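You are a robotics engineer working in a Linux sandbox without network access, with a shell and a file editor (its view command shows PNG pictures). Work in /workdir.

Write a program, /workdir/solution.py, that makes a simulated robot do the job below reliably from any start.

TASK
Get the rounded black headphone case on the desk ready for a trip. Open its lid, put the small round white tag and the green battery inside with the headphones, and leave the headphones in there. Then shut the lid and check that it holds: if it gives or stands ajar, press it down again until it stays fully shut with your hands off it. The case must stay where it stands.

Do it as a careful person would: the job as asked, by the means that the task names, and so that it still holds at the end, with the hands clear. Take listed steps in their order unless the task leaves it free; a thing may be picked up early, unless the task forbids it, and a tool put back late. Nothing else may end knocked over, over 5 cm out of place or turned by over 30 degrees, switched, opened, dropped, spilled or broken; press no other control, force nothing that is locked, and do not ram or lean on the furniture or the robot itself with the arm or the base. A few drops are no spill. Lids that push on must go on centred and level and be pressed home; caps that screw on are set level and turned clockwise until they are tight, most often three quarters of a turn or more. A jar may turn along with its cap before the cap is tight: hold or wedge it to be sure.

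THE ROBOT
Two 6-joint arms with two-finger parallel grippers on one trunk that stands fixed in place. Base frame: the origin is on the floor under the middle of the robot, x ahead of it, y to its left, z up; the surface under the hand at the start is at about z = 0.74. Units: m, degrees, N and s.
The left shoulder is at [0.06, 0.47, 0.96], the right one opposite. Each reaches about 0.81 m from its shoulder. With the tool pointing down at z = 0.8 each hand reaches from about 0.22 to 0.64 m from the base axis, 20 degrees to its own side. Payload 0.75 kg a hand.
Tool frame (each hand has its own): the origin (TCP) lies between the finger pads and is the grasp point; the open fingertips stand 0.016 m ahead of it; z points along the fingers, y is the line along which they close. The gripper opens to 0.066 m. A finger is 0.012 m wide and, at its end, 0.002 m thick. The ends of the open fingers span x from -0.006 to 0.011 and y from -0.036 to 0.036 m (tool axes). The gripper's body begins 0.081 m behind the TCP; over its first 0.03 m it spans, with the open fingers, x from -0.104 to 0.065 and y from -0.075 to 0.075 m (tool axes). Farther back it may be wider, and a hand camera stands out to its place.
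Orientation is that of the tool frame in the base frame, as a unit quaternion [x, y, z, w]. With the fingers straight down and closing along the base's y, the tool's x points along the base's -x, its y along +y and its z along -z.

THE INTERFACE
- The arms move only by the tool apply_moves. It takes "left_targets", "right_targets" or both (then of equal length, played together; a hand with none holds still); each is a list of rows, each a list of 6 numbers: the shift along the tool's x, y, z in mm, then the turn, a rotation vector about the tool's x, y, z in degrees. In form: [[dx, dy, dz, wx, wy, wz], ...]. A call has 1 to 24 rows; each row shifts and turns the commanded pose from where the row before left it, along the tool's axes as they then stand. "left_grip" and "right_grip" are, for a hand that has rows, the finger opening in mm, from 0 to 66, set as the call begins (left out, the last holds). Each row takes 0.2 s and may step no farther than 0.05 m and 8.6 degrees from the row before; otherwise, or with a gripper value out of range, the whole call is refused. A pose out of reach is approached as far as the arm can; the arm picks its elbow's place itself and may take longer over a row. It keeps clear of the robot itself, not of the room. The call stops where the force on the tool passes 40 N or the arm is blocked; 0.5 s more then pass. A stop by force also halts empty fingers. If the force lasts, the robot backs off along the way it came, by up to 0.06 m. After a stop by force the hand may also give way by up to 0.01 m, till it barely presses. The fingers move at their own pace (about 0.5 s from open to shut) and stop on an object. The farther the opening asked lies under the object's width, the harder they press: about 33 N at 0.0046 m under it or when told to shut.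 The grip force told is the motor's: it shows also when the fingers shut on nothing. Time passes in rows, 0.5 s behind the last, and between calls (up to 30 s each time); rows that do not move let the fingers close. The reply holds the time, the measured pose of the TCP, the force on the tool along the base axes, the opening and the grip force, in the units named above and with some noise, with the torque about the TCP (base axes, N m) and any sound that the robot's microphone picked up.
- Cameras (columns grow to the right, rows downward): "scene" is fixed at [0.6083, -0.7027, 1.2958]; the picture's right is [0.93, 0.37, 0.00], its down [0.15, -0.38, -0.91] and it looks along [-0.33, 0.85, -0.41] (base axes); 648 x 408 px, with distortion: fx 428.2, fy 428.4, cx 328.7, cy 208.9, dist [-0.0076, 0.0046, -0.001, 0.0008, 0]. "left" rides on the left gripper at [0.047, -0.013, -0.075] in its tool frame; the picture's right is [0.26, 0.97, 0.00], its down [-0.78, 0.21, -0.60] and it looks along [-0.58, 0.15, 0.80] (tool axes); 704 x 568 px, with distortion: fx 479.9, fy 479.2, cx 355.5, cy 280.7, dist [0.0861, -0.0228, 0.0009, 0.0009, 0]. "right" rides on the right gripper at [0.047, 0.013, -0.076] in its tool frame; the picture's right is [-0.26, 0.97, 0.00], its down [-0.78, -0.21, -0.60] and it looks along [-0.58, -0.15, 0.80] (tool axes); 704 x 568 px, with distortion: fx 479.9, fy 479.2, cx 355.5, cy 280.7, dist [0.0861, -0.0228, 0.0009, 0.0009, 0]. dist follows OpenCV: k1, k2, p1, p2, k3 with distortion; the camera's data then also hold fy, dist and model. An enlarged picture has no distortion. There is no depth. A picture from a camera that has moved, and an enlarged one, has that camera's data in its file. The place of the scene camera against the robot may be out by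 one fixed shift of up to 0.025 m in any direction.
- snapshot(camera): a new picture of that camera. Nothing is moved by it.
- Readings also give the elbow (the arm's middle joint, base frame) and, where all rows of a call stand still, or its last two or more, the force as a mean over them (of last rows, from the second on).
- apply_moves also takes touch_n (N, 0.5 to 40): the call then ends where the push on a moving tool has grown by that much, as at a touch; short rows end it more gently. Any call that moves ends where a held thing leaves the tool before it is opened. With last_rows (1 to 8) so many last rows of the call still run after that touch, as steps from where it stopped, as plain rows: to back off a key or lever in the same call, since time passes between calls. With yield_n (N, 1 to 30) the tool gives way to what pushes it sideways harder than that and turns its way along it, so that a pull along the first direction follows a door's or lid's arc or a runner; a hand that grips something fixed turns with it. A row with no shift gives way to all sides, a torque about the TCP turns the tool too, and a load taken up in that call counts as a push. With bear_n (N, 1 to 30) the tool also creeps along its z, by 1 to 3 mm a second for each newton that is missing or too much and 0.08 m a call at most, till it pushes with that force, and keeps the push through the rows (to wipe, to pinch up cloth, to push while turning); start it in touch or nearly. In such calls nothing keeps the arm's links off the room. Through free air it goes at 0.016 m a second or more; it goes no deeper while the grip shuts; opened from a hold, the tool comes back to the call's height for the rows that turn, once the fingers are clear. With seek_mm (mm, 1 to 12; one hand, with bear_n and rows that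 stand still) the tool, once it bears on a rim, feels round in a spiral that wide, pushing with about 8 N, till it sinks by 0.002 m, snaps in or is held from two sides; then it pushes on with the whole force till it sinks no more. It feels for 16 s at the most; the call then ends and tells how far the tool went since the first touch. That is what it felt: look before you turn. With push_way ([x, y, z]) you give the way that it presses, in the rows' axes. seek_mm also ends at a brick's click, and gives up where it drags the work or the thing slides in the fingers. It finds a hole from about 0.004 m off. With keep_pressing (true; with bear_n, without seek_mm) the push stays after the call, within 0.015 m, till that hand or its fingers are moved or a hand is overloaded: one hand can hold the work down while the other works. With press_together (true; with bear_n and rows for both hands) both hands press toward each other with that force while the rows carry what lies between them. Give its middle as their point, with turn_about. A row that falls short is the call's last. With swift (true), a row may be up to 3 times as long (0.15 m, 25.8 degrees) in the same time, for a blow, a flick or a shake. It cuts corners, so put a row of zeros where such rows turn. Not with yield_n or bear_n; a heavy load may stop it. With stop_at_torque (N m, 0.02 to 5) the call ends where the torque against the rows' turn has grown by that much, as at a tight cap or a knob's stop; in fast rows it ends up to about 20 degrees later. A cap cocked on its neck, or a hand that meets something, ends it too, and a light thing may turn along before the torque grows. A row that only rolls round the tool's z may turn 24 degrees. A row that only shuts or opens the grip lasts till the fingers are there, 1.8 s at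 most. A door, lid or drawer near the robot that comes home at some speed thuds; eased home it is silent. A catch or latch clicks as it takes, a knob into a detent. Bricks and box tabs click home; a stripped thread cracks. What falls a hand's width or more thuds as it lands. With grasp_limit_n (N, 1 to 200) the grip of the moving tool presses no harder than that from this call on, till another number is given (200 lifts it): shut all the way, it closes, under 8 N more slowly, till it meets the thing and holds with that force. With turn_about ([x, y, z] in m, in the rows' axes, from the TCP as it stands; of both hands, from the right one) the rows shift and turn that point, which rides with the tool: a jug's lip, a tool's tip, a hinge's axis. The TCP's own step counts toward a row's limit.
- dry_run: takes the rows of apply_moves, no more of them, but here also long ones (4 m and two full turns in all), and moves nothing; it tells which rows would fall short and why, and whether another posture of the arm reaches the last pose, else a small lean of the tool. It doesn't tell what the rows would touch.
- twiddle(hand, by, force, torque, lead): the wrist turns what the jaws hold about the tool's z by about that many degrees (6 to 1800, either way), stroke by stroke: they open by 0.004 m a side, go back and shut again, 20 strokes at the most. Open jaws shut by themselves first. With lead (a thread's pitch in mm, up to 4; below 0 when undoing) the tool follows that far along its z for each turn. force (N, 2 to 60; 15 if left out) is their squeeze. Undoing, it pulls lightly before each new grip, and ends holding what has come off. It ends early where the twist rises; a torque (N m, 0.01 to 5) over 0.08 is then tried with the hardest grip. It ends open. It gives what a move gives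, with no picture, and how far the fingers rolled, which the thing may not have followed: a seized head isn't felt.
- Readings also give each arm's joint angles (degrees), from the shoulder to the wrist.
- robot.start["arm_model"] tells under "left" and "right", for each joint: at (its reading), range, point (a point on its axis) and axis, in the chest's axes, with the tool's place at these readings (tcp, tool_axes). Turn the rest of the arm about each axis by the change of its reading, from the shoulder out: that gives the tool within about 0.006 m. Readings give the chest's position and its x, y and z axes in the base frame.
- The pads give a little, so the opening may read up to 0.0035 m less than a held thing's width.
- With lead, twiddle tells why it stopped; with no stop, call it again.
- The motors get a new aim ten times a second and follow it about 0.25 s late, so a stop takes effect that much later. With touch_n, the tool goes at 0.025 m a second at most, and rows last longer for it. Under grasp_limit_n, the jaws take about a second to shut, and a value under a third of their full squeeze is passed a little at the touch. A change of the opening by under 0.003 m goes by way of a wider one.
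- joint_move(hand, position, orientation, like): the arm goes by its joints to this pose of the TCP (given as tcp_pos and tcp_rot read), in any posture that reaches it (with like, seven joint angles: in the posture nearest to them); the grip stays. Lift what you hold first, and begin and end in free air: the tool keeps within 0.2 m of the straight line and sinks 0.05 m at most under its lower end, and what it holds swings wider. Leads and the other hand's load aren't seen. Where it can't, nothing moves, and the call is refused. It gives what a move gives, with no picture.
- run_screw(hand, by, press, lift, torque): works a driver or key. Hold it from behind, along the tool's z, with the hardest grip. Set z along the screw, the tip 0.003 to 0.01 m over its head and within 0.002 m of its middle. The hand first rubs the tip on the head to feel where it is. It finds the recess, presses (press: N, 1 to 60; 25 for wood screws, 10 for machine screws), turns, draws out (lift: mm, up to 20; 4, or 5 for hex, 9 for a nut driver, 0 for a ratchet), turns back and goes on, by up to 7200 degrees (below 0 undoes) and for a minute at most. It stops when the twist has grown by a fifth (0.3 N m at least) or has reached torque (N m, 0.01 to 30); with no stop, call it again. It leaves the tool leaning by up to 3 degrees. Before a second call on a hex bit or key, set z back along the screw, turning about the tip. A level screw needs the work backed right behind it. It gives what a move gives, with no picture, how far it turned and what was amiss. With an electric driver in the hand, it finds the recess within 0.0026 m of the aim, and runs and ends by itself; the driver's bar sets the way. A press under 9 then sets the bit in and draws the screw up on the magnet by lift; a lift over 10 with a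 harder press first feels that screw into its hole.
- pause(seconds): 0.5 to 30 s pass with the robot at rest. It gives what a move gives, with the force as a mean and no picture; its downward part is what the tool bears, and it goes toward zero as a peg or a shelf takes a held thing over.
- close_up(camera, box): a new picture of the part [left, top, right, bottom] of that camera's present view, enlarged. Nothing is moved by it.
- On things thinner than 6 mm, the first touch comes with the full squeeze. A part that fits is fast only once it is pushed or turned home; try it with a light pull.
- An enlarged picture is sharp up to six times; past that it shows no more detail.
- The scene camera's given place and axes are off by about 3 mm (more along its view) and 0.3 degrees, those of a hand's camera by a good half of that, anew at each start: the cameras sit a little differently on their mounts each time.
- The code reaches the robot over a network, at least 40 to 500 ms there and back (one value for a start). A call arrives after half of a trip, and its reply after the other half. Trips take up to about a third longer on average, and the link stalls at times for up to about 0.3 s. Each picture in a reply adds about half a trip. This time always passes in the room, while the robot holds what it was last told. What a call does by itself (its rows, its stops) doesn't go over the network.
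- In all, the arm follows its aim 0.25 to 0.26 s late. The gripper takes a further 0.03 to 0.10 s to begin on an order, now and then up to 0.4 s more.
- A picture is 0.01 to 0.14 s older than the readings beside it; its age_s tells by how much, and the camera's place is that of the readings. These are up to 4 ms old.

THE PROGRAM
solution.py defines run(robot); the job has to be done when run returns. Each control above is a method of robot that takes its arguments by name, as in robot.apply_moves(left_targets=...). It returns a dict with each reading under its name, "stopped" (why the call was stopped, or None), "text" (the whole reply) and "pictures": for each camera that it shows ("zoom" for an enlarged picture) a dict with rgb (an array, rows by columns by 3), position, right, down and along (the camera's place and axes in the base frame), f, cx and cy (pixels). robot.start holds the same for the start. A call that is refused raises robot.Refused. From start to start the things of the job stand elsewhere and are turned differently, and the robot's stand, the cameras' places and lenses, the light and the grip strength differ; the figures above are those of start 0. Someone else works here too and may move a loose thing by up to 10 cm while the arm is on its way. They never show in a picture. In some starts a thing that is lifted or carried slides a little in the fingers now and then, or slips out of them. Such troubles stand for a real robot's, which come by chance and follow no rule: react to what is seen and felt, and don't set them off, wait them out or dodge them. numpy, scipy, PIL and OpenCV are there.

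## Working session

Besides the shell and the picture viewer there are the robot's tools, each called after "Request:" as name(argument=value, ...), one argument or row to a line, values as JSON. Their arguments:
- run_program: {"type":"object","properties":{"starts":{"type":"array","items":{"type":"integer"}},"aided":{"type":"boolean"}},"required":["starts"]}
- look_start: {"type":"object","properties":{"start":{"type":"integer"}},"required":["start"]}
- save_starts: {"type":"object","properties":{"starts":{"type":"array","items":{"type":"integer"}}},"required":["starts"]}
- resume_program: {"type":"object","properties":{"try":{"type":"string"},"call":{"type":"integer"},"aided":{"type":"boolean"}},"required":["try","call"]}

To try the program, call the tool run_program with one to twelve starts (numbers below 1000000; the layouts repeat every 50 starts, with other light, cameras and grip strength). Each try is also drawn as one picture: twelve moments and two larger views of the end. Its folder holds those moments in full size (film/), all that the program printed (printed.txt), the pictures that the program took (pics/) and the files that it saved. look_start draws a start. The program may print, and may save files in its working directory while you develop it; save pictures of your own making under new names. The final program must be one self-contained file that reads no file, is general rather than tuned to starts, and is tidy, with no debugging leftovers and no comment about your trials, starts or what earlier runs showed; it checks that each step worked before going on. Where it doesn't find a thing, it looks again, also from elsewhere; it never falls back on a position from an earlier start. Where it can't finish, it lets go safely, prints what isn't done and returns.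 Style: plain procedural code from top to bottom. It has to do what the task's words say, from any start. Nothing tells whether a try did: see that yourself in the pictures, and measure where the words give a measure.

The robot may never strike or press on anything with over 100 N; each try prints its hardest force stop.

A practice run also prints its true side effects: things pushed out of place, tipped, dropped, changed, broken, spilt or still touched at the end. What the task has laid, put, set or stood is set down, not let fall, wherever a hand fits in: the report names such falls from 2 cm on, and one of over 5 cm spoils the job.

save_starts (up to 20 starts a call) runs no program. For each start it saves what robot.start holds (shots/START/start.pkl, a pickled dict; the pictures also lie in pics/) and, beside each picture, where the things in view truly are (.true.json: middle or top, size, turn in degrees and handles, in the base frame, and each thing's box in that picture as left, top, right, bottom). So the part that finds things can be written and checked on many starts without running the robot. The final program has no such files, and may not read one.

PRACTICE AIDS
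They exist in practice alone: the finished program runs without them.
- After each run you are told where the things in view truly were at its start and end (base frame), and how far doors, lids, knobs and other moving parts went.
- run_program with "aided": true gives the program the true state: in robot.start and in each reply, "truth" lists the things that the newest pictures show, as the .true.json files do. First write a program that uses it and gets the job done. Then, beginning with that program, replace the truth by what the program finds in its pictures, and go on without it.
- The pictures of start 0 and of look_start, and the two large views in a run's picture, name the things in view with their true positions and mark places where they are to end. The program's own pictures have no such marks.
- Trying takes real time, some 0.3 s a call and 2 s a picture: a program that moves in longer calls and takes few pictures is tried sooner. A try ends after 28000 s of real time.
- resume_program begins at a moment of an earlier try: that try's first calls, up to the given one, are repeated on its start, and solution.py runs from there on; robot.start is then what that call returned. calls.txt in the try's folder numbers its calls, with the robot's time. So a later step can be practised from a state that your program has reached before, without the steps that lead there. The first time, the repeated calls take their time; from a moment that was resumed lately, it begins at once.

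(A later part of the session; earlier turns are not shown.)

Request:
run_program(
  starts=[25,28,52,54,69,79,53,64],
  aided=true,
)

```text
start 25: the program ran to its end; ended at 527 s after 226 calls; force stops 0; side effects: none; picture: runs/025_start25/film.png
truly, at the start (base frame, m): headphone case lid middle [0.561, -0.081, 0.816], turned to -0.0 degrees (shut 0.0, open 115.0); plastic token middle [0.333, 0.081, 0.742], turned -45.0 degrees; rechargeable battery middle [0.46, -0.278, 0.747], turned 164.0 degrees
truly, at the end (base frame, m): headphone case lid middle [0.569, -0.075, 0.816], turned to -0.0 degrees (shut 0.0, open 115.0); laptop lid middle [0.49, 0.355, 0.805], turned to 24.4 degrees (shut 0.0, open 130.0); laptop trackpad middle [0.412, 0.35, 0.751], slid to -0.0 (shut 0.0, open 0.001); laptop middle [0.478, 0.354, 0.746], turned 8.0 degrees; drum volume knob middle [0.381, -0.586, 0.804], turned to 180.0 degrees (shut 0.0, open 270.0); left mouse button middle [0.479, -0.502, 0.768], slid to -0.0 (shut 0.0, open 0.001); computer mouse middle [0.452, -0.516, 0.76], turned -89.0 degrees; laptop enter key middle [0.525, 0.237, 0.751], slid to -0.0 (shut 0.0, open 0.001); drum power switch middle [0.371, -0.619, 0.797], slid to 0.0 (shut 0.0, open 0.016); mouse wheel middle [0.484, -0.516, 0.763], turned to -0.0 degrees (shut 0.0, open 360.0); right mouse button middle [0.479, -0.532, 0.767], slid to -0.0 (shut 0.0, open 0.001)
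truly, parts that move: headphone case lid turns from 0 (shut) to 115 (open) degrees: -0 at the start, -0 to 115 on the way, -0 at the end; laptop lid turns from 0 (shut) to 130 (open) degrees: 24.4 at the start, 24.4 to 24.4 on the way, 24.4 at the end; laptop trackpad slides from 0 (shut) to 1 (open) mm: -0 at the start, -0 to -0 on the way, -0 at the end; laptop enter key slides from 0 (shut) to 1 (open) mm: -0 at the start, -0 to -0 on the way, -0 at the end; curved monitor turns from -3 (shut) to 14 (open) degrees: 0 at the start, 0 to 0 on the way, 0 at the end; laptop space bar slides from 0 (shut) to 1 (open) mm: -0 at the start, -0 to -0 on the way, -0 at the end; left mouse button slides from 0 (shut) to 1 (open) mm: -0 at the start, -0 to -0 on the way, -0 at the end; interface line knob turns from 0 (shut) to 270 (open) degrees: 100 at the start, 100 to 100 on the way, 100 at the end
The tag and the battery are packed and the lid is shut.

start 28: the program ran to its end; ended at 651 s after 299 calls; force stops 0; side effects: none; picture: runs/025_start28/film.png
truly, at the start (base frame, m): headphone case lid middle [0.511, -0.031, 0.816], turned to -0.0 degrees (shut 0.0, open 115.0); plastic token middle [0.389, 0.095, 0.742], turned -73.0 degrees; rechargeable battery middle [0.318, -0.152, 0.747], turned -152.0 degrees
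truly, at the end (base frame, m): headphone case lid middle [0.511, -0.029, 0.816], turned to -0.0 degrees (shut 0.0, open 115.0); laptop lid middle [0.44, 0.405, 0.805], turned to 24.4 degrees (shut 0.0, open 130.0); laptop trackpad middle [0.362, 0.4, 0.751], slid to -0.0 (shut 0.0, open 0.001); drum volume knob middle [0.331, -0.536, 0.804], turned to 180.0 degrees (shut 0.0, open 270.0); laptop middle [0.428, 0.404, 0.746], turned 8.0 degrees; left mouse button middle [0.429, -0.452, 0.768], slid to -0.0 (shut 0.0, open 0.001); computer mouse middle [0.402, -0.466, 0.76], turned -89.0 degrees; drum power switch middle [0.321, -0.569, 0.797], slid to 0.0 (shut 0.0, open 0.016); laptop enter key middle [0.475, 0.287, 0.751], slid to -0.0 (shut 0.0, open 0.001); mouse wheel middle [0.434, -0.466, 0.763], turned to -0.0 degrees (shut 0.0, open 360.0); right mouse button middle [0.43, -0.482, 0.767], slid to -0.0 (shut 0.0, open 0.001); kick tune knob middle [0.379, -0.572, 0.8], turned to 135.0 degrees (shut 0.0, open 270.0); kick decay knob middle [0.377, -0.598, 0.798], turned to 150.0 degrees (shut 0.0, open 270.0); drum mute button middle [0.339, -0.615, 0.791], slid to -0.0 (shut 0.0, open 0.002); drum delay knob middle [0.5, -0.541, 0.804], turned to 90.0 degrees (shut 0.0, open 270.0); kick pan knob middle [0.376, -0.623, 0.796], turned to 135.0 degrees (shut 0.0, open 270.0)
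truly, parts that move: headphone case lid turns from 0 (shut) to 115 (open) degrees: -0 at the start, -0 to 115 on the way, -0 at the end; laptop lid turns from 0 (shut) to 130 (open) degrees: 24.4 at the start, 24.4 to 24.4 on the way, 24.4 at the end; laptop trackpad slides from 0 (shut) to 1 (open) mm: -0 at the start, -0 to -0 on the way, -0 at the end; laptop enter key slides from 0 (shut) to 1 (open) mm: -0 at the start, -0 to -0 on the way, -0 at the end; curved monitor turns from -3 (shut) to 14 (open) degrees: 0 at the start, 0 to 0 on the way, 0 at the end; left mouse button slides from 0 (shut) to 1 (open) mm: -0 at the start, -0 to -0 on the way, -0 at the end; laptop power key slides from 0 (shut) to 1 (open) mm: -0 at the start, -0 to -0 on the way, -0 at the end; laptop space bar slides from 0 (shut) to 1 (open) mm: -0 at the start, -0 to -0 on the way, -0 at the end
The tag and the battery are packed and the lid is shut.

start 52: the program ran to its end; ended at 379 s after 187 calls; force stops 0; side effects: none; picture: runs/025_start52/film.png
truly, at the start (base frame, m): headphone case lid middle [0.561, -0.03, 0.816], turned to -0.0 degrees (shut 0.0, open 115.0); plastic token middle [0.428, -0.037, 0.742], turned -82.0 degrees; rechargeable battery middle [0.362, -0.036, 0.747], turned 135.0 degrees
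truly, at the end (base frame, m): headphone case lid middle [0.563, -0.03, 0.816], turned to -0.0 degrees (shut 0.0, open 115.0); laptop lid middle [0.49, 0.405, 0.805], turned to 24.4 degrees (shut 0.0, open 130.0); laptop trackpad middle [0.412, 0.4, 0.751], slid to -0.0 (shut 0.0, open 0.001); drum volume knob middle [0.382, -0.536, 0.804], turned to 180.0 degrees (shut 0.0, open 270.0); drum power switch middle [0.371, -0.569, 0.797], slid to 0.0 (shut 0.0, open 0.016); laptop space bar middle [0.48, 0.404, 0.751], slid to -0.0 (shut 0.0, open 0.001); left mouse button middle [0.479, -0.452, 0.768], slid to -0.0 (shut 0.0, open 0.001); computer mouse middle [0.452, -0.466, 0.76], turned -89.0 degrees; laptop middle [0.478, 0.404, 0.746], turned 8.0 degrees; mouse wheel middle [0.484, -0.465, 0.763], turned to -0.0 degrees (shut 0.0, open 360.0); right mouse button middle [0.48, -0.482, 0.767], slid to -0.0 (shut 0.0, open 0.001); laptop enter key middle [0.525, 0.287, 0.751], slid to -0.0 (shut 0.0, open 0.001); drum voice button middle [0.361, -0.613, 0.791], slid to -0.0 (shut 0.0, open 0.002); drum reverb knob middle [0.513, -0.538, 0.804], turned to 90.0 degrees (shut 0.0, open 270.0); drum mute button middle [0.389, -0.614, 0.791], slid to -0.0 (shut 0.0, open 0.002); drum load button middle [0.36, -0.64, 0.788], slid to -0.0 (shut 0.0, open 0.002)
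truly, parts that move: headphone case lid turns from 0 (shut) to 115 (open) degrees: -0 at the start, -0 to 115 on the way, -0 at the end; laptop lid turns from 0 (shut) to 130 (open) degrees: 24.4 at the start, 24.4 to 24.4 on the way, 24.4 at the end; laptop trackpad slides from 0 (shut) to 1 (open) mm: -0 at the start, -0 to -0 on the way, -0 at the end; laptop space bar slides from 0 (shut) to 1 (open) mm: -0 at the start, -0 to -0 on the way, -0 at the end; laptop enter key slides from 0 (shut) to 1 (open) mm: -0 at the start, -0 to -0 on the way, -0 at the end; curved monitor turns from -3 (shut) to 14 (open) degrees: 0 at the start, 0 to 0 on the way, 0 at the end; laptop power key slides from 0 (shut) to 1 (open) mm: -0 at the start, -0 to -0 on the way, -0 at the end; left mouse button slides from 0 (shut) to 1 (open) mm: -0 at the start, -0 to -0 on the way, -0 at the end
The tag and the battery are packed and the lid is shut.

start 54: the program ran to its end; ended at 427 s after 208 calls; force stops 0; side effects: none; picture: runs/025_start54/film.png
truly, at the start (base frame, m): headphone case lid middle [0.561, 0.019, 0.816], turned to -0.0 degrees (shut 0.0, open 115.0); plastic token middle [0.413, 0.111, 0.742], turned -132.0 degrees; rechargeable battery middle [0.475, -0.175, 0.747], turned 39.0 degrees
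truly, at the end (base frame, m): headphone case lid middle [0.562, 0.021, 0.816], turned to -0.0 degrees (shut 0.0, open 115.0); drum swing knob middle [0.437, -0.483, 0.804], turned to 90.0 degrees (shut 0.0, open 270.0); laptop trackpad middle [0.412, 0.45, 0.751], slid to -0.0 (shut 0.0, open 0.001); laptop lid middle [0.49, 0.455, 0.805], turned to 24.4 degrees (shut 0.0, open 130.0); computer mouse middle [0.452, -0.416, 0.76], turned -89.0 degrees; left mouse button middle [0.479, -0.402, 0.768], slid to -0.0 (shut 0.0, open 0.001); drum accent knob middle [0.475, -0.486, 0.804], turned to 90.0 degrees (shut 0.0, open 270.0); drum voice button middle [0.361, -0.563, 0.791], slid to -0.0 (shut 0.0, open 0.002); right mouse button middle [0.48, -0.432, 0.767], slid to -0.0 (shut 0.0, open 0.001); mouse wheel middle [0.484, -0.416, 0.763], turned to -0.0 degrees (shut 0.0, open 360.0); drum reverb knob middle [0.513, -0.488, 0.804], turned to 90.0 degrees (shut 0.0, open 270.0); drum load button middle [0.359, -0.591, 0.788], slid to -0.0 (shut 0.0, open 0.002); clap tune knob middle [0.486, -0.526, 0.8], turned to 135.0 degrees (shut 0.0, open 270.0); laptop middle [0.478, 0.454, 0.746], turned 8.0 degrees; laptop enter key middle [0.525, 0.337, 0.751], slid to -0.0 (shut 0.0, open 0.001); drum fill button middle [0.387, -0.592, 0.788], slid to -0.0 (shut 0.0, open 0.002)
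truly, parts that move: headphone case lid turns from 0 (shut) to 115 (open) degrees: -0 at the start, -0 to 115 on the way, -0 at the end; laptop trackpad slides from 0 (shut) to 1 (open) mm: -0 at the start, -0 to -0 on the way, -0 at the end; laptop lid turns from 0 (shut) to 130 (open) degrees: 24.4 at the start, 24.4 to 24.4 on the way, 24.4 at the end; laptop enter key slides from 0 (shut) to 1 (open) mm: -0 at the start, -0 to -0 on the way, -0 at the end; curved monitor turns from -3 (shut) to 14 (open) degrees: 0 at the start, 0 to 0 on the way, 0 at the end; laptop space bar slides from 0 (shut) to 1 (open) mm: -0 at the start, -0 to -0 on the way, -0 at the end; left mouse button slides from 0 (shut) to 1 (open) mm: -0 at the start, -0 to -0 on the way, -0 at the end; right mouse button slides from 0 (shut) to 1 (open) mm: -0 at the start, -0 to -0 on the way, -0 at the end
The tag and the battery are packed and the lid is shut.

start 69: the program ran to its end; ended at 421 s after 201 calls; force stops 0; side effects: none; picture: runs/025_start69/film.png
truly, at the start (base frame, m): headphone case lid middle [0.561, -0.03, 0.816], turned to -0.0 degrees (shut 0.0, open 115.0); plastic token middle [0.463, 0.159, 0.742], turned 167.0 degrees; rechargeable battery middle [0.331, 0.03, 0.747], turned -126.0 degrees
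truly, at the end (base frame, m): headphone case lid middle [0.565, -0.031, 0.816], turned to -0.0 degrees (shut 0.0, open 115.0); laptop lid middle [0.49, 0.405, 0.805], turned to 24.4 degrees (shut 0.0, open 130.0); laptop trackpad middle [0.412, 0.4, 0.751], slid to -0.0 (shut 0.0, open 0.001); drum volume knob middle [0.382, -0.536, 0.804], turned to 180.0 degrees (shut 0.0, open 270.0); drum power switch middle [0.371, -0.569, 0.797], slid to 0.0 (shut 0.0, open 0.016); laptop space bar middle [0.48, 0.404, 0.751], slid to -0.0 (shut 0.0, open 0.001); laptop middle [0.478, 0.404, 0.746], turned 8.0 degrees; left mouse button middle [0.479, -0.452, 0.768], slid to -0.0 (shut 0.0, open 0.001); computer mouse middle [0.452, -0.466, 0.76], turned -89.0 degrees; mouse wheel middle [0.484, -0.465, 0.763], turned to -0.0 degrees (shut 0.0, open 360.0); laptop enter key middle [0.525, 0.287, 0.751], slid to -0.0 (shut 0.0, open 0.001); right mouse button middle [0.48, -0.482, 0.767], slid to -0.0 (shut 0.0, open 0.001); drum voice button middle [0.361, -0.613, 0.791], slid to -0.0 (shut 0.0, open 0.002); drum reverb knob middle [0.513, -0.538, 0.804], turned to 90.0 degrees (shut 0.0, open 270.0); drum mute button middle [0.389, -0.614, 0.791], slid to -0.0 (shut 0.0, open 0.002); drum load button middle [0.36, -0.64, 0.788], slid to -0.0 (shut 0.0, open 0.002)
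truly, parts that move: headphone case lid turns from 0 (shut) to 115 (open) degrees: -0 at the start, -0 to 115 on the way, -0 at the end; laptop trackpad slides from 0 (shut) to 1 (open) mm: -0 at the start, -0 to -0 on the way, -0 at the end; laptop lid turns from 0 (shut) to 130 (open) degrees: 24.4 at the start, 24.4 to 24.4 on the way, 24.4 at the end; laptop space bar slides from 0 (shut) to 1 (open) mm: -0 at the start, -0 to -0 on the way, -0 at the end; laptop enter key slides from 0 (shut) to 1 (open) mm: -0 at the start, -0 to -0 on the way, -0 at the end; curved monitor turns from -3 (shut) to 14 (open) degrees: 0 at the start, 0 to 0 on the way, 0 at the end; laptop power key slides from 0 (shut) to 1 (open) mm: -0 at the start, -0 to -0 on the way, -0 at the end; interface line knob turns from 0 (shut) to 270 (open) degrees: 100 at the start, 100 to 100 on the way, 100 at the end
The tag and the battery are packed and the lid is shut.

start 79: the program ran to its end; ended at 397 s after 192 calls; force stops 0; side effects: none; picture: runs/025_start79/film.png
truly, at the start (base frame, m): headphone case lid middle [0.561, 0.019, 0.816], turned to -0.0 degrees (shut 0.0, open 115.0); plastic token middle [0.436, 0.075, 0.742], turned 29.0 degrees; rechargeable battery middle [0.368, 0.074, 0.747], turned -89.0 degrees
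truly, at the end (base frame, m): headphone case lid middle [0.565, 0.015, 0.816], turned to -0.0 degrees (shut 0.0, open 115.0); drum swing knob middle [0.437, -0.483, 0.804], turned to 90.0 degrees (shut 0.0, open 270.0); computer mouse middle [0.452, -0.416, 0.76], turned -89.0 degrees; laptop trackpad middle [0.412, 0.45, 0.751], slid to -0.0 (shut 0.0, open 0.001); left mouse button middle [0.479, -0.402, 0.768], slid to -0.0 (shut 0.0, open 0.001); drum accent knob middle [0.475, -0.486, 0.804], turned to 90.0 degrees (shut 0.0, open 270.0); laptop lid middle [0.49, 0.455, 0.805], turned to 24.4 degrees (shut 0.0, open 130.0); drum voice button middle [0.361, -0.563, 0.791], slid to -0.0 (shut 0.0, open 0.002); right mouse button middle [0.48, -0.432, 0.767], slid to -0.0 (shut 0.0, open 0.001); mouse wheel middle [0.484, -0.416, 0.763], turned to -0.0 degrees (shut 0.0, open 360.0); drum load button middle [0.359, -0.591, 0.788], slid to -0.0 (shut 0.0, open 0.002); drum reverb knob middle [0.513, -0.488, 0.804], turned to 90.0 degrees (shut 0.0, open 270.0); clap tune knob middle [0.486, -0.526, 0.8], turned to 135.0 degrees (shut 0.0, open 270.0); drum fill button middle [0.387, -0.592, 0.788], slid to -0.0 (shut 0.0, open 0.002); laptop space bar middle [0.48, 0.454, 0.751], slid to -0.0 (shut 0.0, open 0.001); laptop middle [0.478, 0.454, 0.746], turned 8.0 degrees
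truly, parts that move: headphone case lid turns from 0 (shut) to 115 (open) degrees: -0 at the start, -0 to 115 on the way, -0 at the end; laptop trackpad slides from 0 (shut) to 1 (open) mm: -0 at the start, -0 to -0 on the way, -0 at the end; laptop lid turns from 0 (shut) to 130 (open) degrees: 24.4 at the start, 24.4 to 24.4 on the way, 24.4 at the end; laptop space bar slides from 0 (shut) to 1 (open) mm: -0 at the start, -0 to -0 on the way, -0 at the end; laptop enter key slides from 0 (shut) to 1 (open) mm: -0 at the start, -0 to -0 on the way, -0 at the end; curved monitor turns from -3 (shut) to 14 (open) degrees: 0 at the start, 0 to 0 on the way, 0 at the end; monitor input button slides from 0 (shut) to 2 (open) mm: -0 at the start, -0 to -0 on the way, -0 at the end; left mouse button slides from 0 (shut) to 1 (open) mm: -0 at the start, -0 to -0 on the way, -0 at the end
The tag and the battery are packed and the lid is shut.

start 53: the program ran to its end; ended at 856 s after 412 calls; force stops 0; side effects: none; picture: runs/025_start53/film.png
truly, at the start (base frame, m): headphone case lid middle [0.511, 0.02, 0.816], turned to -0.0 degrees (shut 0.0, open 115.0); plastic token middle [0.447, 0.228, 0.742], turned -140.0 degrees; rechargeable battery middle [0.289, -0.082, 0.747], turned -47.0 degrees; laptop enter key middle [0.475, 0.337, 0.751], slid to -0.0 (shut 0.0, open 0.001); laptop lid middle [0.44, 0.455, 0.805], turned to 24.4 degrees (shut 0.0, open 130.0); headphone case middle [0.51, 0.02, 0.763], turned 0.0 degrees; curved monitor middle [0.715, 0.08, 1.043], turned to 0.0 degrees (shut -3.0, open 14.0); laptop trackpad middle [0.362, 0.45, 0.751], slid to -0.0 (shut 0.0, open 0.001)
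truly, at the end (base frame, m): headphone case lid middle [0.512, 0.02, 0.816], turned to -0.0 degrees (shut 0.0, open 115.0); rechargeable battery middle [0.289, -0.082, 0.747], turned -47.0 degrees; drum volume knob middle [0.332, -0.486, 0.804], turned to 180.0 degrees (shut 0.0, open 270.0); drum power switch middle [0.321, -0.519, 0.797], slid to 0.0 (shut 0.0, open 0.016); laptop lid middle [0.44, 0.455, 0.805], turned to 24.4 degrees (shut 0.0, open 130.0); left mouse button middle [0.429, -0.402, 0.768], slid to -0.0 (shut 0.0, open 0.001); drum accent knob middle [0.425, -0.486, 0.804], turned to 90.0 degrees (shut 0.0, open 270.0); computer mouse middle [0.402, -0.416, 0.76], turned -89.0 degrees; kick tune knob middle [0.379, -0.522, 0.8], turned to 135.0 degrees (shut 0.0, open 270.0); laptop trackpad middle [0.362, 0.45, 0.751], slid to -0.0 (shut 0.0, open 0.001); mouse wheel middle [0.434, -0.415, 0.763], turned to -0.0 degrees (shut 0.0, open 360.0); right mouse button middle [0.43, -0.432, 0.767], slid to -0.0 (shut 0.0, open 0.001); drum reverb knob middle [0.463, -0.488, 0.804], turned to 90.0 degrees (shut 0.0, open 270.0); kick decay knob middle [0.378, -0.548, 0.798], turned to 150.0 degrees (shut 0.0, open 270.0); drum voice button middle [0.311, -0.563, 0.791], slid to -0.0 (shut 0.0, open 0.002); drum mute button middle [0.339, -0.564, 0.791], slid to -0.0 (shut 0.0, open 0.002)
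truly, parts that move: headphone case lid turns from 0 (shut) to 115 (open) degrees: -0 at the start, -0 to 115 on the way, -0 at the end; laptop enter key slides from 0 (shut) to 1 (open) mm: -0 at the start, -0 to -0 on the way, -0 at the end; laptop lid turns from 0 (shut) to 130 (open) degrees: 24.4 at the start, 24.4 to 24.4 on the way, 24.4 at the end; curved monitor turns from -3 (shut) to 14 (open) degrees: 0 at the start, 0 to 0 on the way, 0 at the end; laptop trackpad slides from 0 (shut) to 1 (open) mm: -0 at the start, -0 to -0 on the way, -0 at the end; laptop space bar slides from 0 (shut) to 1 (open) mm: -0 at the start, -0 to -0 on the way, -0 at the end; laptop power key slides from 0 (shut) to 1 (open) mm: -0 at the start, -0 to -0 on the way, -0 at the end; interface line knob turns from 0 (shut) to 270 (open) degrees: 100 at the start, 100 to 100 on the way, 100 at the end
Not done: pack the battery

start 64: the program ran to its end; ended at 447 s after 204 calls; force stops 0; side effects: none; picture: runs/025_start64/film.png
truly, at the start (base frame, m): headphone case lid middle [0.511, 0.019, 0.816], turned to -0.0 degrees (shut 0.0, open 115.0); plastic token middle [0.447, 0.173, 0.742], turned 108.0 degrees; rechargeable battery middle [0.31, 0.071, 0.747], turned -93.0 degrees; headphone case middle [0.51, 0.02, 0.763], turned 0.0 degrees
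truly, at the end (base frame, m): headphone case lid middle [0.512, 0.023, 0.816], turned to -0.0 degrees (shut 0.0, open 115.0); drum volume knob middle [0.331, -0.486, 0.804], turned to 180.0 degrees (shut 0.0, open 270.0); laptop lid middle [0.44, 0.455, 0.805], turned to 24.4 degrees (shut 0.0, open 130.0); drum power switch middle [0.321, -0.519, 0.797], slid to 0.0 (shut 0.0, open 0.016); left mouse button middle [0.429, -0.402, 0.768], slid to -0.0 (shut 0.0, open 0.001); laptop trackpad middle [0.362, 0.45, 0.751], slid to -0.0 (shut 0.0, open 0.001); drum accent knob middle [0.425, -0.486, 0.804], turned to 90.0 degrees (shut 0.0, open 270.0); computer mouse middle [0.402, -0.416, 0.76], turned -89.0 degrees; mouse wheel middle [0.434, -0.416, 0.763], turned to -0.0 degrees (shut 0.0, open 360.0); right mouse button middle [0.43, -0.432, 0.767], slid to -0.0 (shut 0.0, open 0.001); drum voice button middle [0.311, -0.563, 0.791], slid to -0.0 (shut 0.0, open 0.002); kick decay knob middle [0.377, -0.548, 0.798], turned to 150.0 degrees (shut 0.0, open 270.0); drum reverb knob middle [0.463, -0.488, 0.804], turned to 90.0 degrees (shut 0.0, open 270.0); laptop enter key middle [0.475, 0.337, 0.751], slid to -0.0 (shut 0.0, open 0.001); laptop space bar middle [0.43, 0.454, 0.751], slid to -0.0 (shut 0.0, open 0.001); drum mute button middle [0.339, -0.565, 0.791], slid to -0.0 (shut 0.0, open 0.002)
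truly, parts that move: headphone case lid turns from 0 (shut) to 115 (open) degrees: -0 at the start, -0 to 115 on the way, -0 at the end; laptop lid turns from 0 (shut) to 130 (open) degrees: 24.4 at the start, 24.4 to 24.4 on the way, 24.4 at the end; laptop trackpad slides from 0 (shut) to 1 (open) mm: -0 at the start, -0 to -0 on the way, -0 at the end; laptop enter key slides from 0 (shut) to 1 (open) mm: -0 at the start, -0 to -0 on the way, -0 at the end; laptop space bar slides from 0 (shut) to 1 (open) mm: -0 at the start, -0 to -0 on the way, -0 at the end; curved monitor turns from -3 (shut) to 14 (open) degrees: 0 at the start, 0 to 0 on the way, 0 at the end; left mouse button slides from 0 (shut) to 1 (open) mm: -0 at the start, -0 to -0 on the way, -0 at the end; laptop power key slides from 0 (shut) to 1 (open) mm: -0 at the start, -0 to -0 on the way, -0 at the end
The tag and the battery are packed and the lid is shut.
```

```bash
cd /workdir; ls; ls runs | tail -20; wc -l src/*; cat dev/mk.sh dev/tr.sh
```

```text
dev
pics
runs
shots
solution.py
src
src_v021
start0
tab.py
022_start16
022_start18
022_start5
023_start12
023_start20
023_start21
023_start22
023_start23
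023_start24
023_start26
024_start65
024_start68
025_start25
025_start28
025_start52
025_start53
025_start54
025_start64
025_start69
025_start79
  179 src/a_head.py
   78 src/b_room.py
  140 src/c_move.py
  254 src/d_see.py
   74 src/e_steps.py
  158 src/f_lid.py
  337 src/g_things.py
   36 src/h_run.py
   49 src/z_dev.py
 1305 total
#!/bin/bash
# usage: mk.sh [experiment file]  -> solution.py with the logging tail
cd /workdir; cat src/[a-y]_*.py $1 src/z_dev.py > solution.py; python3 -c "import ast;ast.parse(open('/workdir/solution.py').read())"
#!/bin/bash
cd /workdir/runs; n=$1; shift
for d in ${n}_start*; do echo "== $d $(grep solve_cal $d/trace.txt | tail -1 | sed 's/.*\[//')"; grep -v "solve_cal\|look_at_case\|locate.*True_\|pick True\|heard: click" $d/trace.txt | sed 's/array//g;s/np\.//g;s/  */ /g;s/follow_thing/f/;s/plan_carry/P/;s/battery/bat/;s/ tip z / z/;s/grip 0.0/g/;s/^#[0-9]* f/f/;s/^#[0-9]* g/g/;s/[()]//g;s/ tilt//;s/; the commanded.*//' | tr '\n' ';'; echo; done
```

```bash
cd /workdir; cat src/g_things.py
```

```text
# ---------------------------------------------------------------- seeing the tag and the battery

def coloured_patches(view, name):
    """Outlines of the patches that have a thing's colour, and whether each is wholly in view."""
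    red, green, blue = np.moveaxis(cv2.GaussianBlur(view["rgb"], (0, 0), 0.8).astype(float), 2, 0)
    if name == "battery":
        mask = (green > 1.2 * red + 6) & (green > 1.1 * blue + 6)
        masks = [cv2.morphologyEx(np.uint8(mask), cv2.MORPH_CLOSE, np.ones((5, 5), np.uint8))]
    else:
        masks = [np.uint8((blue > level) & (blue > 0.62 * red)) for level in (80, 105, 130, 160, 190, 220)]
    for mask in masks:
        for outline in cv2.findContours(mask, cv2.RETR_LIST, cv2.CHAIN_APPROX_NONE)[0]:
            if not 40 < cv2.contourArea(outline) < 40000:
                continue
            patch = cv2.fillPoly(np.zeros_like(mask), [outline], 1)
            if mask[patch > 0].mean() < 0.7:
                continue
            border = cv2.dilate(patch, np.ones((9, 9), np.uint8)) > cv2.dilate(patch, np.ones((5, 5), np.uint8))
            if name == "battery" or np.median(blue[patch > 0]) - np.percentile(blue[border], 70) > 35:
                yield outline[:, 0], view["free"][border].mean() > 0.95


def spot_thing(view, name):
    """The patch that best has the thing's size: its place, its heading and whether it is in the case."""
    length, width, height = SIZES[name]
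    to_case = np.linalg.inv(case_frame())
    best, least = None, 1
    for outline, whole in coloured_patches(view, name):
        at_rim = transform(to_case, on_level(view, outline, SEAM))
        inside = CASE["lid"] > 60 and beyond_outline(at_rim).max() < -0.003
        points = on_level(view, outline, height / 2 + 0.012 * inside)
        hull = cv2.convexHull(np.float32(1000 * points[:, :2]))
        corners = cv2.boxPoints(cv2.minAreaRect(hull)).astype(float) / 1000
        across, along = sorted([corners[1] - corners[0], corners[2] - corners[1]], key=np.linalg.norm)
        long, wide = np.linalg.norm(along), np.linalg.norm(across)
        place = np.r_[corners.mean(axis=0), DESK + height / 2]
        ray = place - camera_pose(view)[:3, 3]
        smear = height / 2 * np.linalg.norm(ray[:2]) / abs(ray[2])  # a slanting view stretches the outline
        if name == "battery":
            misfit = max(abs(long - 0.044 - smear) / (0.01 + smear), abs(wide - 0.015 - smear) / (0.006 + smear))
        else:
            filling = cv2.contourArea(np.float32(points[:, :2])) / (long * wide + 1e-9)
            misfit = max(abs(long - 0.027 - smear) / (0.005 + smear), abs(wide - 0.027) / 0.005,
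                         abs(filling - 0.78) / 0.1)
        expected = name in THINGS and np.linalg.norm((place - THINGS[name]["place"])[:2]) < 0.03
        if inside and expected and width / 2 < wide and 0.015 < long < length + 0.012:
            misfit = min(misfit, 0.9)
        elif not whole:
            continue
        x, y = place[:2] - CASE["place"][:2]
        if misfit < least and -0.33 < x < 0.14 and -0.38 < y < 0.33:
            least = misfit
            best = {"place": place, "heading": np.degrees(np.arctan2(along[1], along[0])), "inside": inside}
    return best


def note_things(view):
    """Note what the view shows of the things that are not packed yet. Returns their names."""
    seen = {name: spot_thing(view, name) for name in SIZES if not THINGS.get(name, {}).get("inside")}
    THINGS.update({name: thing for name, thing in seen.items() if thing})
    return [name for name, thing in seen.items() if thing]


def locate(robot, name):
    """Look for a thing, first where it was last known to be and then all over. Returns whether it was seen."""
    first_look = THINGS[name]["place"][:2] - CASE["place"][:2] if name in THINGS else (-0.16, 0.02)
    spots = [(0, 0.02), (-0.14, 0.02), (-0.11, 0.17), (-0.14, -0.13), (0, -0.2), (-0.13, -0.28),
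             (-0.23, 0.1), (-0.23, -0.08), (0, 0.19), (0.08, -0.2)]
    spots = [first_look] + sorted(spots, key=lambda spot: np.linalg.norm(np.subtract(spot, first_look)))
    for standing in ((-0.08, 0, 0.32), (-0.19, 0, 0.24)):
        for x, y in spots:
            hands = sorted(HANDS, key=lambda hand: -SIDE[hand] * (y + CASE["place"][1] - 0.03))
            for hand in hands[:1 if standing[2] > 0.3 else 2]:
                view = view_from(robot, hand, np.add((x, y, 0), standing), (x + 0.015, y, 0))
                if view and name in note_things(view):
                    return True
    THINGS.pop(name, None)
    return False


# ---------------------------------------------------------------- planning to pick and to place

def thing_points(name):
    """Points on a thing's upper and lower edges, in the base frame."""
    length, width, height = SIZES[name]
    angles = np.radians(np.arange(0, 360, 30))
    points = [(length / 2 * np.cos(a), width / 2 * np.sin(a), z) for a in angles for z in (-height / 2, height / 2)]
    return transform(pose(THINGS[name]["place"], turn((0, 0, THINGS[name]["heading"]))), points)


def grasp_pose(name, axes):
    """The tool's pose with the thing between the pads and the lowest fingertip on the desk."""
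    pad = FINGERTIP - (0.004 * np.clip(2 * axes[2, 0], -1, 1), 0, SIZES[name][2] / 2)
    tool = pose(THINGS[name]["place"] - axes @ pad, axes)
    return shifted(tool, (0, 0, DESK - transform(tool, finger_points(grasp_opening(name)))[:, 2].min()))


def grasp_opening(name):
    return round(1000 * SIZES[name][1]) + 18


def backed(tool, distance):
    """The pose so far short of a grasp, a little to the camera's side to keep the thing in view."""
    return tool @ pose((0.2 * distance, 0, -distance))


def grasp_cost(hand, name, tool):
    """How awkward and how cramped a grasp is; infinite where the hand does not get there."""
    low, high = joints_for(hand, tool), joints_for(hand, backed(tool, 0.065))
    if low is None or high is None or np.abs(high - low).max() > 40:
        return np.inf
    fingers = transform(tool, finger_points(grasp_opening(name)))
    room = min(room_distance(fingers).min() + 0.007, arm_room(hand, low), clearance(hand, high))
    crowded = any(np.linalg.norm(fingers[:, None] - thing_points(other), axis=2).min() < 0.007
                  for other, thing in THINGS.items() if other != name and not thing["inside"])
    return strain(low) + 4 * crowded + 100 * max(0.025 - room, 0) if room > 0.011 else np.inf


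def grasps(hand, name):
    """For each slant of the fingers, the best way to take the thing from the desk, as (cost, tool pose)."""
    if name == "tag":
        headings, leans = range(0, 360, 15), (0,)
    else:
        headings, leans = THINGS[name]["heading"] + np.array([0, 180]), (0, -9, 9)
    result = []
    for tilt, lean in product(range(-48, 49, 12), leans):
        tools = [grasp_pose(name, pointing(heading, 90 - tilt) @ turn((lean, 0, 0))) for heading in headings]
        costs = [grasp_cost(hand, name, tool) + (tilt / 36) ** 2 + abs(lean) / 9 for tool in tools]
        result.append((min(costs), tools[np.argmin(costs)]))
    return sorted(result, key=lambda option: option[0])


def release(hand, name, grasp, spots):
    """The best way to set a thing down at one of the spots, as (cost, tool pose), or None."""
    held = transform(np.linalg.inv(grasp), thing_points(name))
    parts = np.vstack([held, finger_points(1000 * SIZES[name][1] + 7)])
    packed = [thing["place"][:2] for thing in THINGS.values() if thing["inside"]]
    options = []
    for spot, swing, tilt in product(spots, range(0, 360, 15), (0, 10, 20, 30)):
        way = np.radians(bearing(hand, spot))
        axes = turn((tilt * np.sin(way), -tilt * np.cos(way), 0)) @ turn((0, 0, swing)) @ grasp[:3, :3]
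        tool = pose(spot - axes @ held.mean(axis=0), axes)
        if np.linalg.norm(tool[:3, 3] - WRIST_TO_TCP * axes[:, 2] - shoulder(hand)) > WRIST_REACH:
            continue
        on_other = any(np.linalg.norm(spot[:2] - place) < 0.04 for place in packed)
        rise = spot[2] + 0.001 + 0.005 * on_other - transform(tool, parts)[:, 2].min()
        joints = joints_for(hand, shifted(tool, (0, 0, rise)))
        fall = rise - SIZES[name][2] / 2
        if joints is not None and fall < 0.013:
            options.append((strain(joints) + 120 * fall + tilt / 40, shifted(tool, (0, 0, rise)), joints))
    best = None
    for cost, tool, joints in sorted(options, key=lambda option: option[0]):
        if best and cost > best[0]:
            break
        room = room_distance(transform(tool, parts)).min()
        cost += max(0.012 - room, 0) * 250
        if room > 0.002 and (not best or cost < best[0]) and arm_room(hand, joints) > 0.015:
            above = joints_for(hand, shifted(tool, ABOVE))
            if above is not None and np.abs(above - joints).max() < 45 and arm_room(hand, above) > 0.015:
                best = cost, tool
    return best


def plan_carry(name, spots, limit):
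    """The best (hand, grasp, release) within a cost limit that takes a thing to one of these spots, or None."""
    best = None
    for hand in HANDS:
        for cost, grasp in grasps(hand, name):
            setting = release(hand, name, grasp, spots) if cost + 0.5 < limit else None
            if setting and cost + setting[0] < limit:
                limit, best = cost + setting[0], (hand, grasp, setting[1])
    return best


def plan_packing(name, limit):
    shifts = [(0, 0), (0.01, 0.012), (0.016, 0), (0, 0.016), (0.013, -0.012), (0.02, 0.016)]
    return plan_carry(name, transform(case_frame(), [POCKET + (x, y, 0) for x, y in shifts]), limit)


def plan_passing(name):
    """A carry to a free spot in front of the case, near the middle where both hands reach."""
    spots = [np.array([CASE["place"][0] - 0.185, y, DESK]) for y in (0, -0.04, 0.04, -0.08, 0.08, -0.12)]
    spots = [spot for spot in spots if all(np.linalg.norm(thing["place"] - spot) > 0.065 for thing in THINGS.values())]
    return plan_carry(name, spots[:2], np.inf)


def packable(name):
    """Whether a hand could easily take the thing straight into the case once the lid is open."""
    lid, CASE["lid"] = CASE["lid"], LID_STOP
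    plan = plan_packing(name, EASY)
    CASE["lid"] = lid
    return plan is not None


# ---------------------------------------------------------------- picking and placing

def follow_thing(robot, name, hand, grasp):
    """The grasp corrected by a new look at the thing; None if the thing is gone or lies too differently."""
    before = THINGS[name]
    if name not in note_things(take_view(robot, hand)):
        return None
    after = THINGS[name]
    swing = 0 if name == "tag" else (after["heading"] - before["heading"] + 90) % 180 - 90
    if np.linalg.norm(after["place"] - before["place"]) > 0.008 or abs(swing) > 10:
        return None
    grasp = pose(after["place"], turn((0, 0, swing))) @ pose(-before["place"]) @ grasp
    return None if joints_for(hand, grasp) is None else grasp


def pick(robot, name, hand, grasp):
    """Grip a thing on the desk, looking at it again on the way down. Returns whether the hand has it."""
    hover = backed(grasp, 0.065)
    make_way(robot, hand)
    if not travel(robot, hand, joints_for(hand, hover)):
        return False
    grip(robot, hand, grasp_opening(name))
    for distance in (0.065, 0.015):
        glide(robot, hand, [backed(grasp, distance)])
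        settle(robot, hand, backed(grasp, distance), 0.0015)
        grasp = follow_thing(robot, name, hand, grasp)
        if grasp is None:
            glide(robot, hand, [hover])
            return False
    glide(robot, hand, [shifted(grasp, (0, 0, -0.004))], step=0.005)
    ease_off(robot, hand)
    if abs(grip(robot, hand, 0) - SIZES[name][1]) > 0.005:
        grip(robot, hand, grasp_opening(name))
        glide(robot, hand, [hover])
        return False
    ARMS[hand].update(load=[transform(np.linalg.inv(grasp), thing_points(name))], taken_at=grasp)
    return True


def holds(robot, hand):
    """Whether the fingers still have their load between them."""
    send(robot, hand, [ARMS[hand]["aim"]] * 2)
    return len(ARMS[hand]["load"]) > 0 and ARMS[hand]["gap"] > 0.0015


def lifted(hand, grasp):
    """Where to lift a thing to: upward and away from the desk's edge, or else back the way the hand came."""
    inward = np.clip(CASE["place"][0] - 0.19 - grasp[0, 3], 0, 0.03)
    for tool in (shifted(grasp, (inward, 0, 0.065)), shifted(grasp, (0, 0, 0.065))):
        joints = joints_for(hand, tool)
        if joints is not None and np.abs(joints - joints_now(hand)).max() < 40 and clearance(hand, joints) > 0.015:
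            return tool
    return backed(grasp, 0.065)


def end_on(hand, joints, setting):
    """This posture with the wrist rolled so that the battery points at the desk's edge and would not roll off."""
    postures = [np.r_[joints[:5], roll] for roll in range(-160, 161, 10)]
    return max((posture for posture in postures if clearance(hand, posture) > LOW_PASS), default=joints,
               key=lambda posture: setting[1, 1] * tool_pose(hand, posture)[1, 1])


def take_across(robot, hand, name, setting):
    """Lift a thing and take it to just over its setting; into the case it goes low and square across the near wall."""
    start = lifted(hand, ARMS[hand]["taken_at"])
    into_case = beyond_outline(transform(np.linalg.inv(case_frame()), [setting[:3, 3]]))[0] < 0
    way = [shifted(setting, ABOVE - (back, 0, 0)) for back in ((0.13, 0.05) if into_case else (0,))]
    stops = [joints_for(hand, stop) for stop in (start, *way, shifted(setting, OVER))]
    stops = [joints if name == "tag" else end_on(hand, joints, setting)
             for joints in stops if joints is not None and clearance(hand, joints) > LOW_PASS]
    if glide(robot, hand, [start], step=0.009) and travel(robot, hand, *stops[:-2]):
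        travel(robot, hand, *stops[-2:], step=7)


def lower_onto(robot, hand, setting):
    """Lower the load to its setting. Returns whether the tool got down there."""
    near = shifted(setting, (0, 0, 0.02))
    if not travel(robot, hand, joints_for(hand, shifted(setting, OVER))):
        return False
    glide(robot, hand, [near])
    settle(robot, hand, near, 0.002)
    glide(robot, hand, [shifted(setting, (0, 0, -0.002))], step=0.005)
    return tool_now(hand)[2, 3] < near[2, 3] - 0.003


def set_down(robot, hand, setting):
    """Bring the load to this pose of the tool and let go of it there, unless the way is barred or it is lost."""
    if not any(holds(robot, hand) and lower_onto(robot, hand, setting) for _ in range(4)):
        return
    opening = round(1000 * ARMS[hand]["gap"]) + 9
    grip(robot, hand, opening)
    if opening < CLEAR_OF_ALL - 3:
        glide(robot, hand, [shifted(setting, (0, 0, 0.005))], step=0.005)
        grip(robot, hand, CLEAR_OF_ALL)
    glide(robot, hand, [shifted(setting, OVER), shifted(setting, ABOVE)])


def let_go(robot, hand):
    """Open the fingers, after putting back what they may still hold."""
    if holds(robot, hand):
        set_down(robot, hand, ARMS[hand]["taken_at"])
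    grip(robot, hand, OPEN)


def carry(robot, name, plan):
    """Move a thing as planned and look where it is then. Returns whether it was seen again."""
    hand, grasp, setting = plan
    if pick(robot, name, hand, grasp):
        take_across(robot, hand, name, setting)
        set_down(robot, hand, setting)
        THINGS[name]["place"] = np.r_[transform(tool_now(hand), FINGERTIP)[:2], DESK + SIZES[name][2] / 2]
    let_go(robot, hand)
    return locate(robot, name)


def bring_near(robot, name):
    """While the lid is shut, move a thing away from where the open lid would bar the way to it."""
    for _ in range(5):
        if not (name in THINGS or locate(robot, name)) or packable(name):
            return
        plan = plan_passing(name)
        if not (carry(robot, name, plan) if plan else locate(robot, name)):
            return


def pack(robot, name):
    """Put a thing into the open case. Returns whether it is seen to lie in there."""
    for attempt in range(12):
        if not (name in THINGS or locate(robot, name)):
            return False
        if THINGS[name]["inside"]:
            return True
        limit = EASY + attempt
        plan = plan_packing(name, limit) or plan_passing(name)
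        if plan:
            carry(robot, name, plan)
        elif locate(robot, name) and not (THINGS[name]["inside"] or plan_packing(name, limit) or plan_passing(name)):
            lower_lid(robot)
            measure_case(robot, HANDS, [0])
            bring_near(robot, name)
            open_lid(robot)
    return False
```

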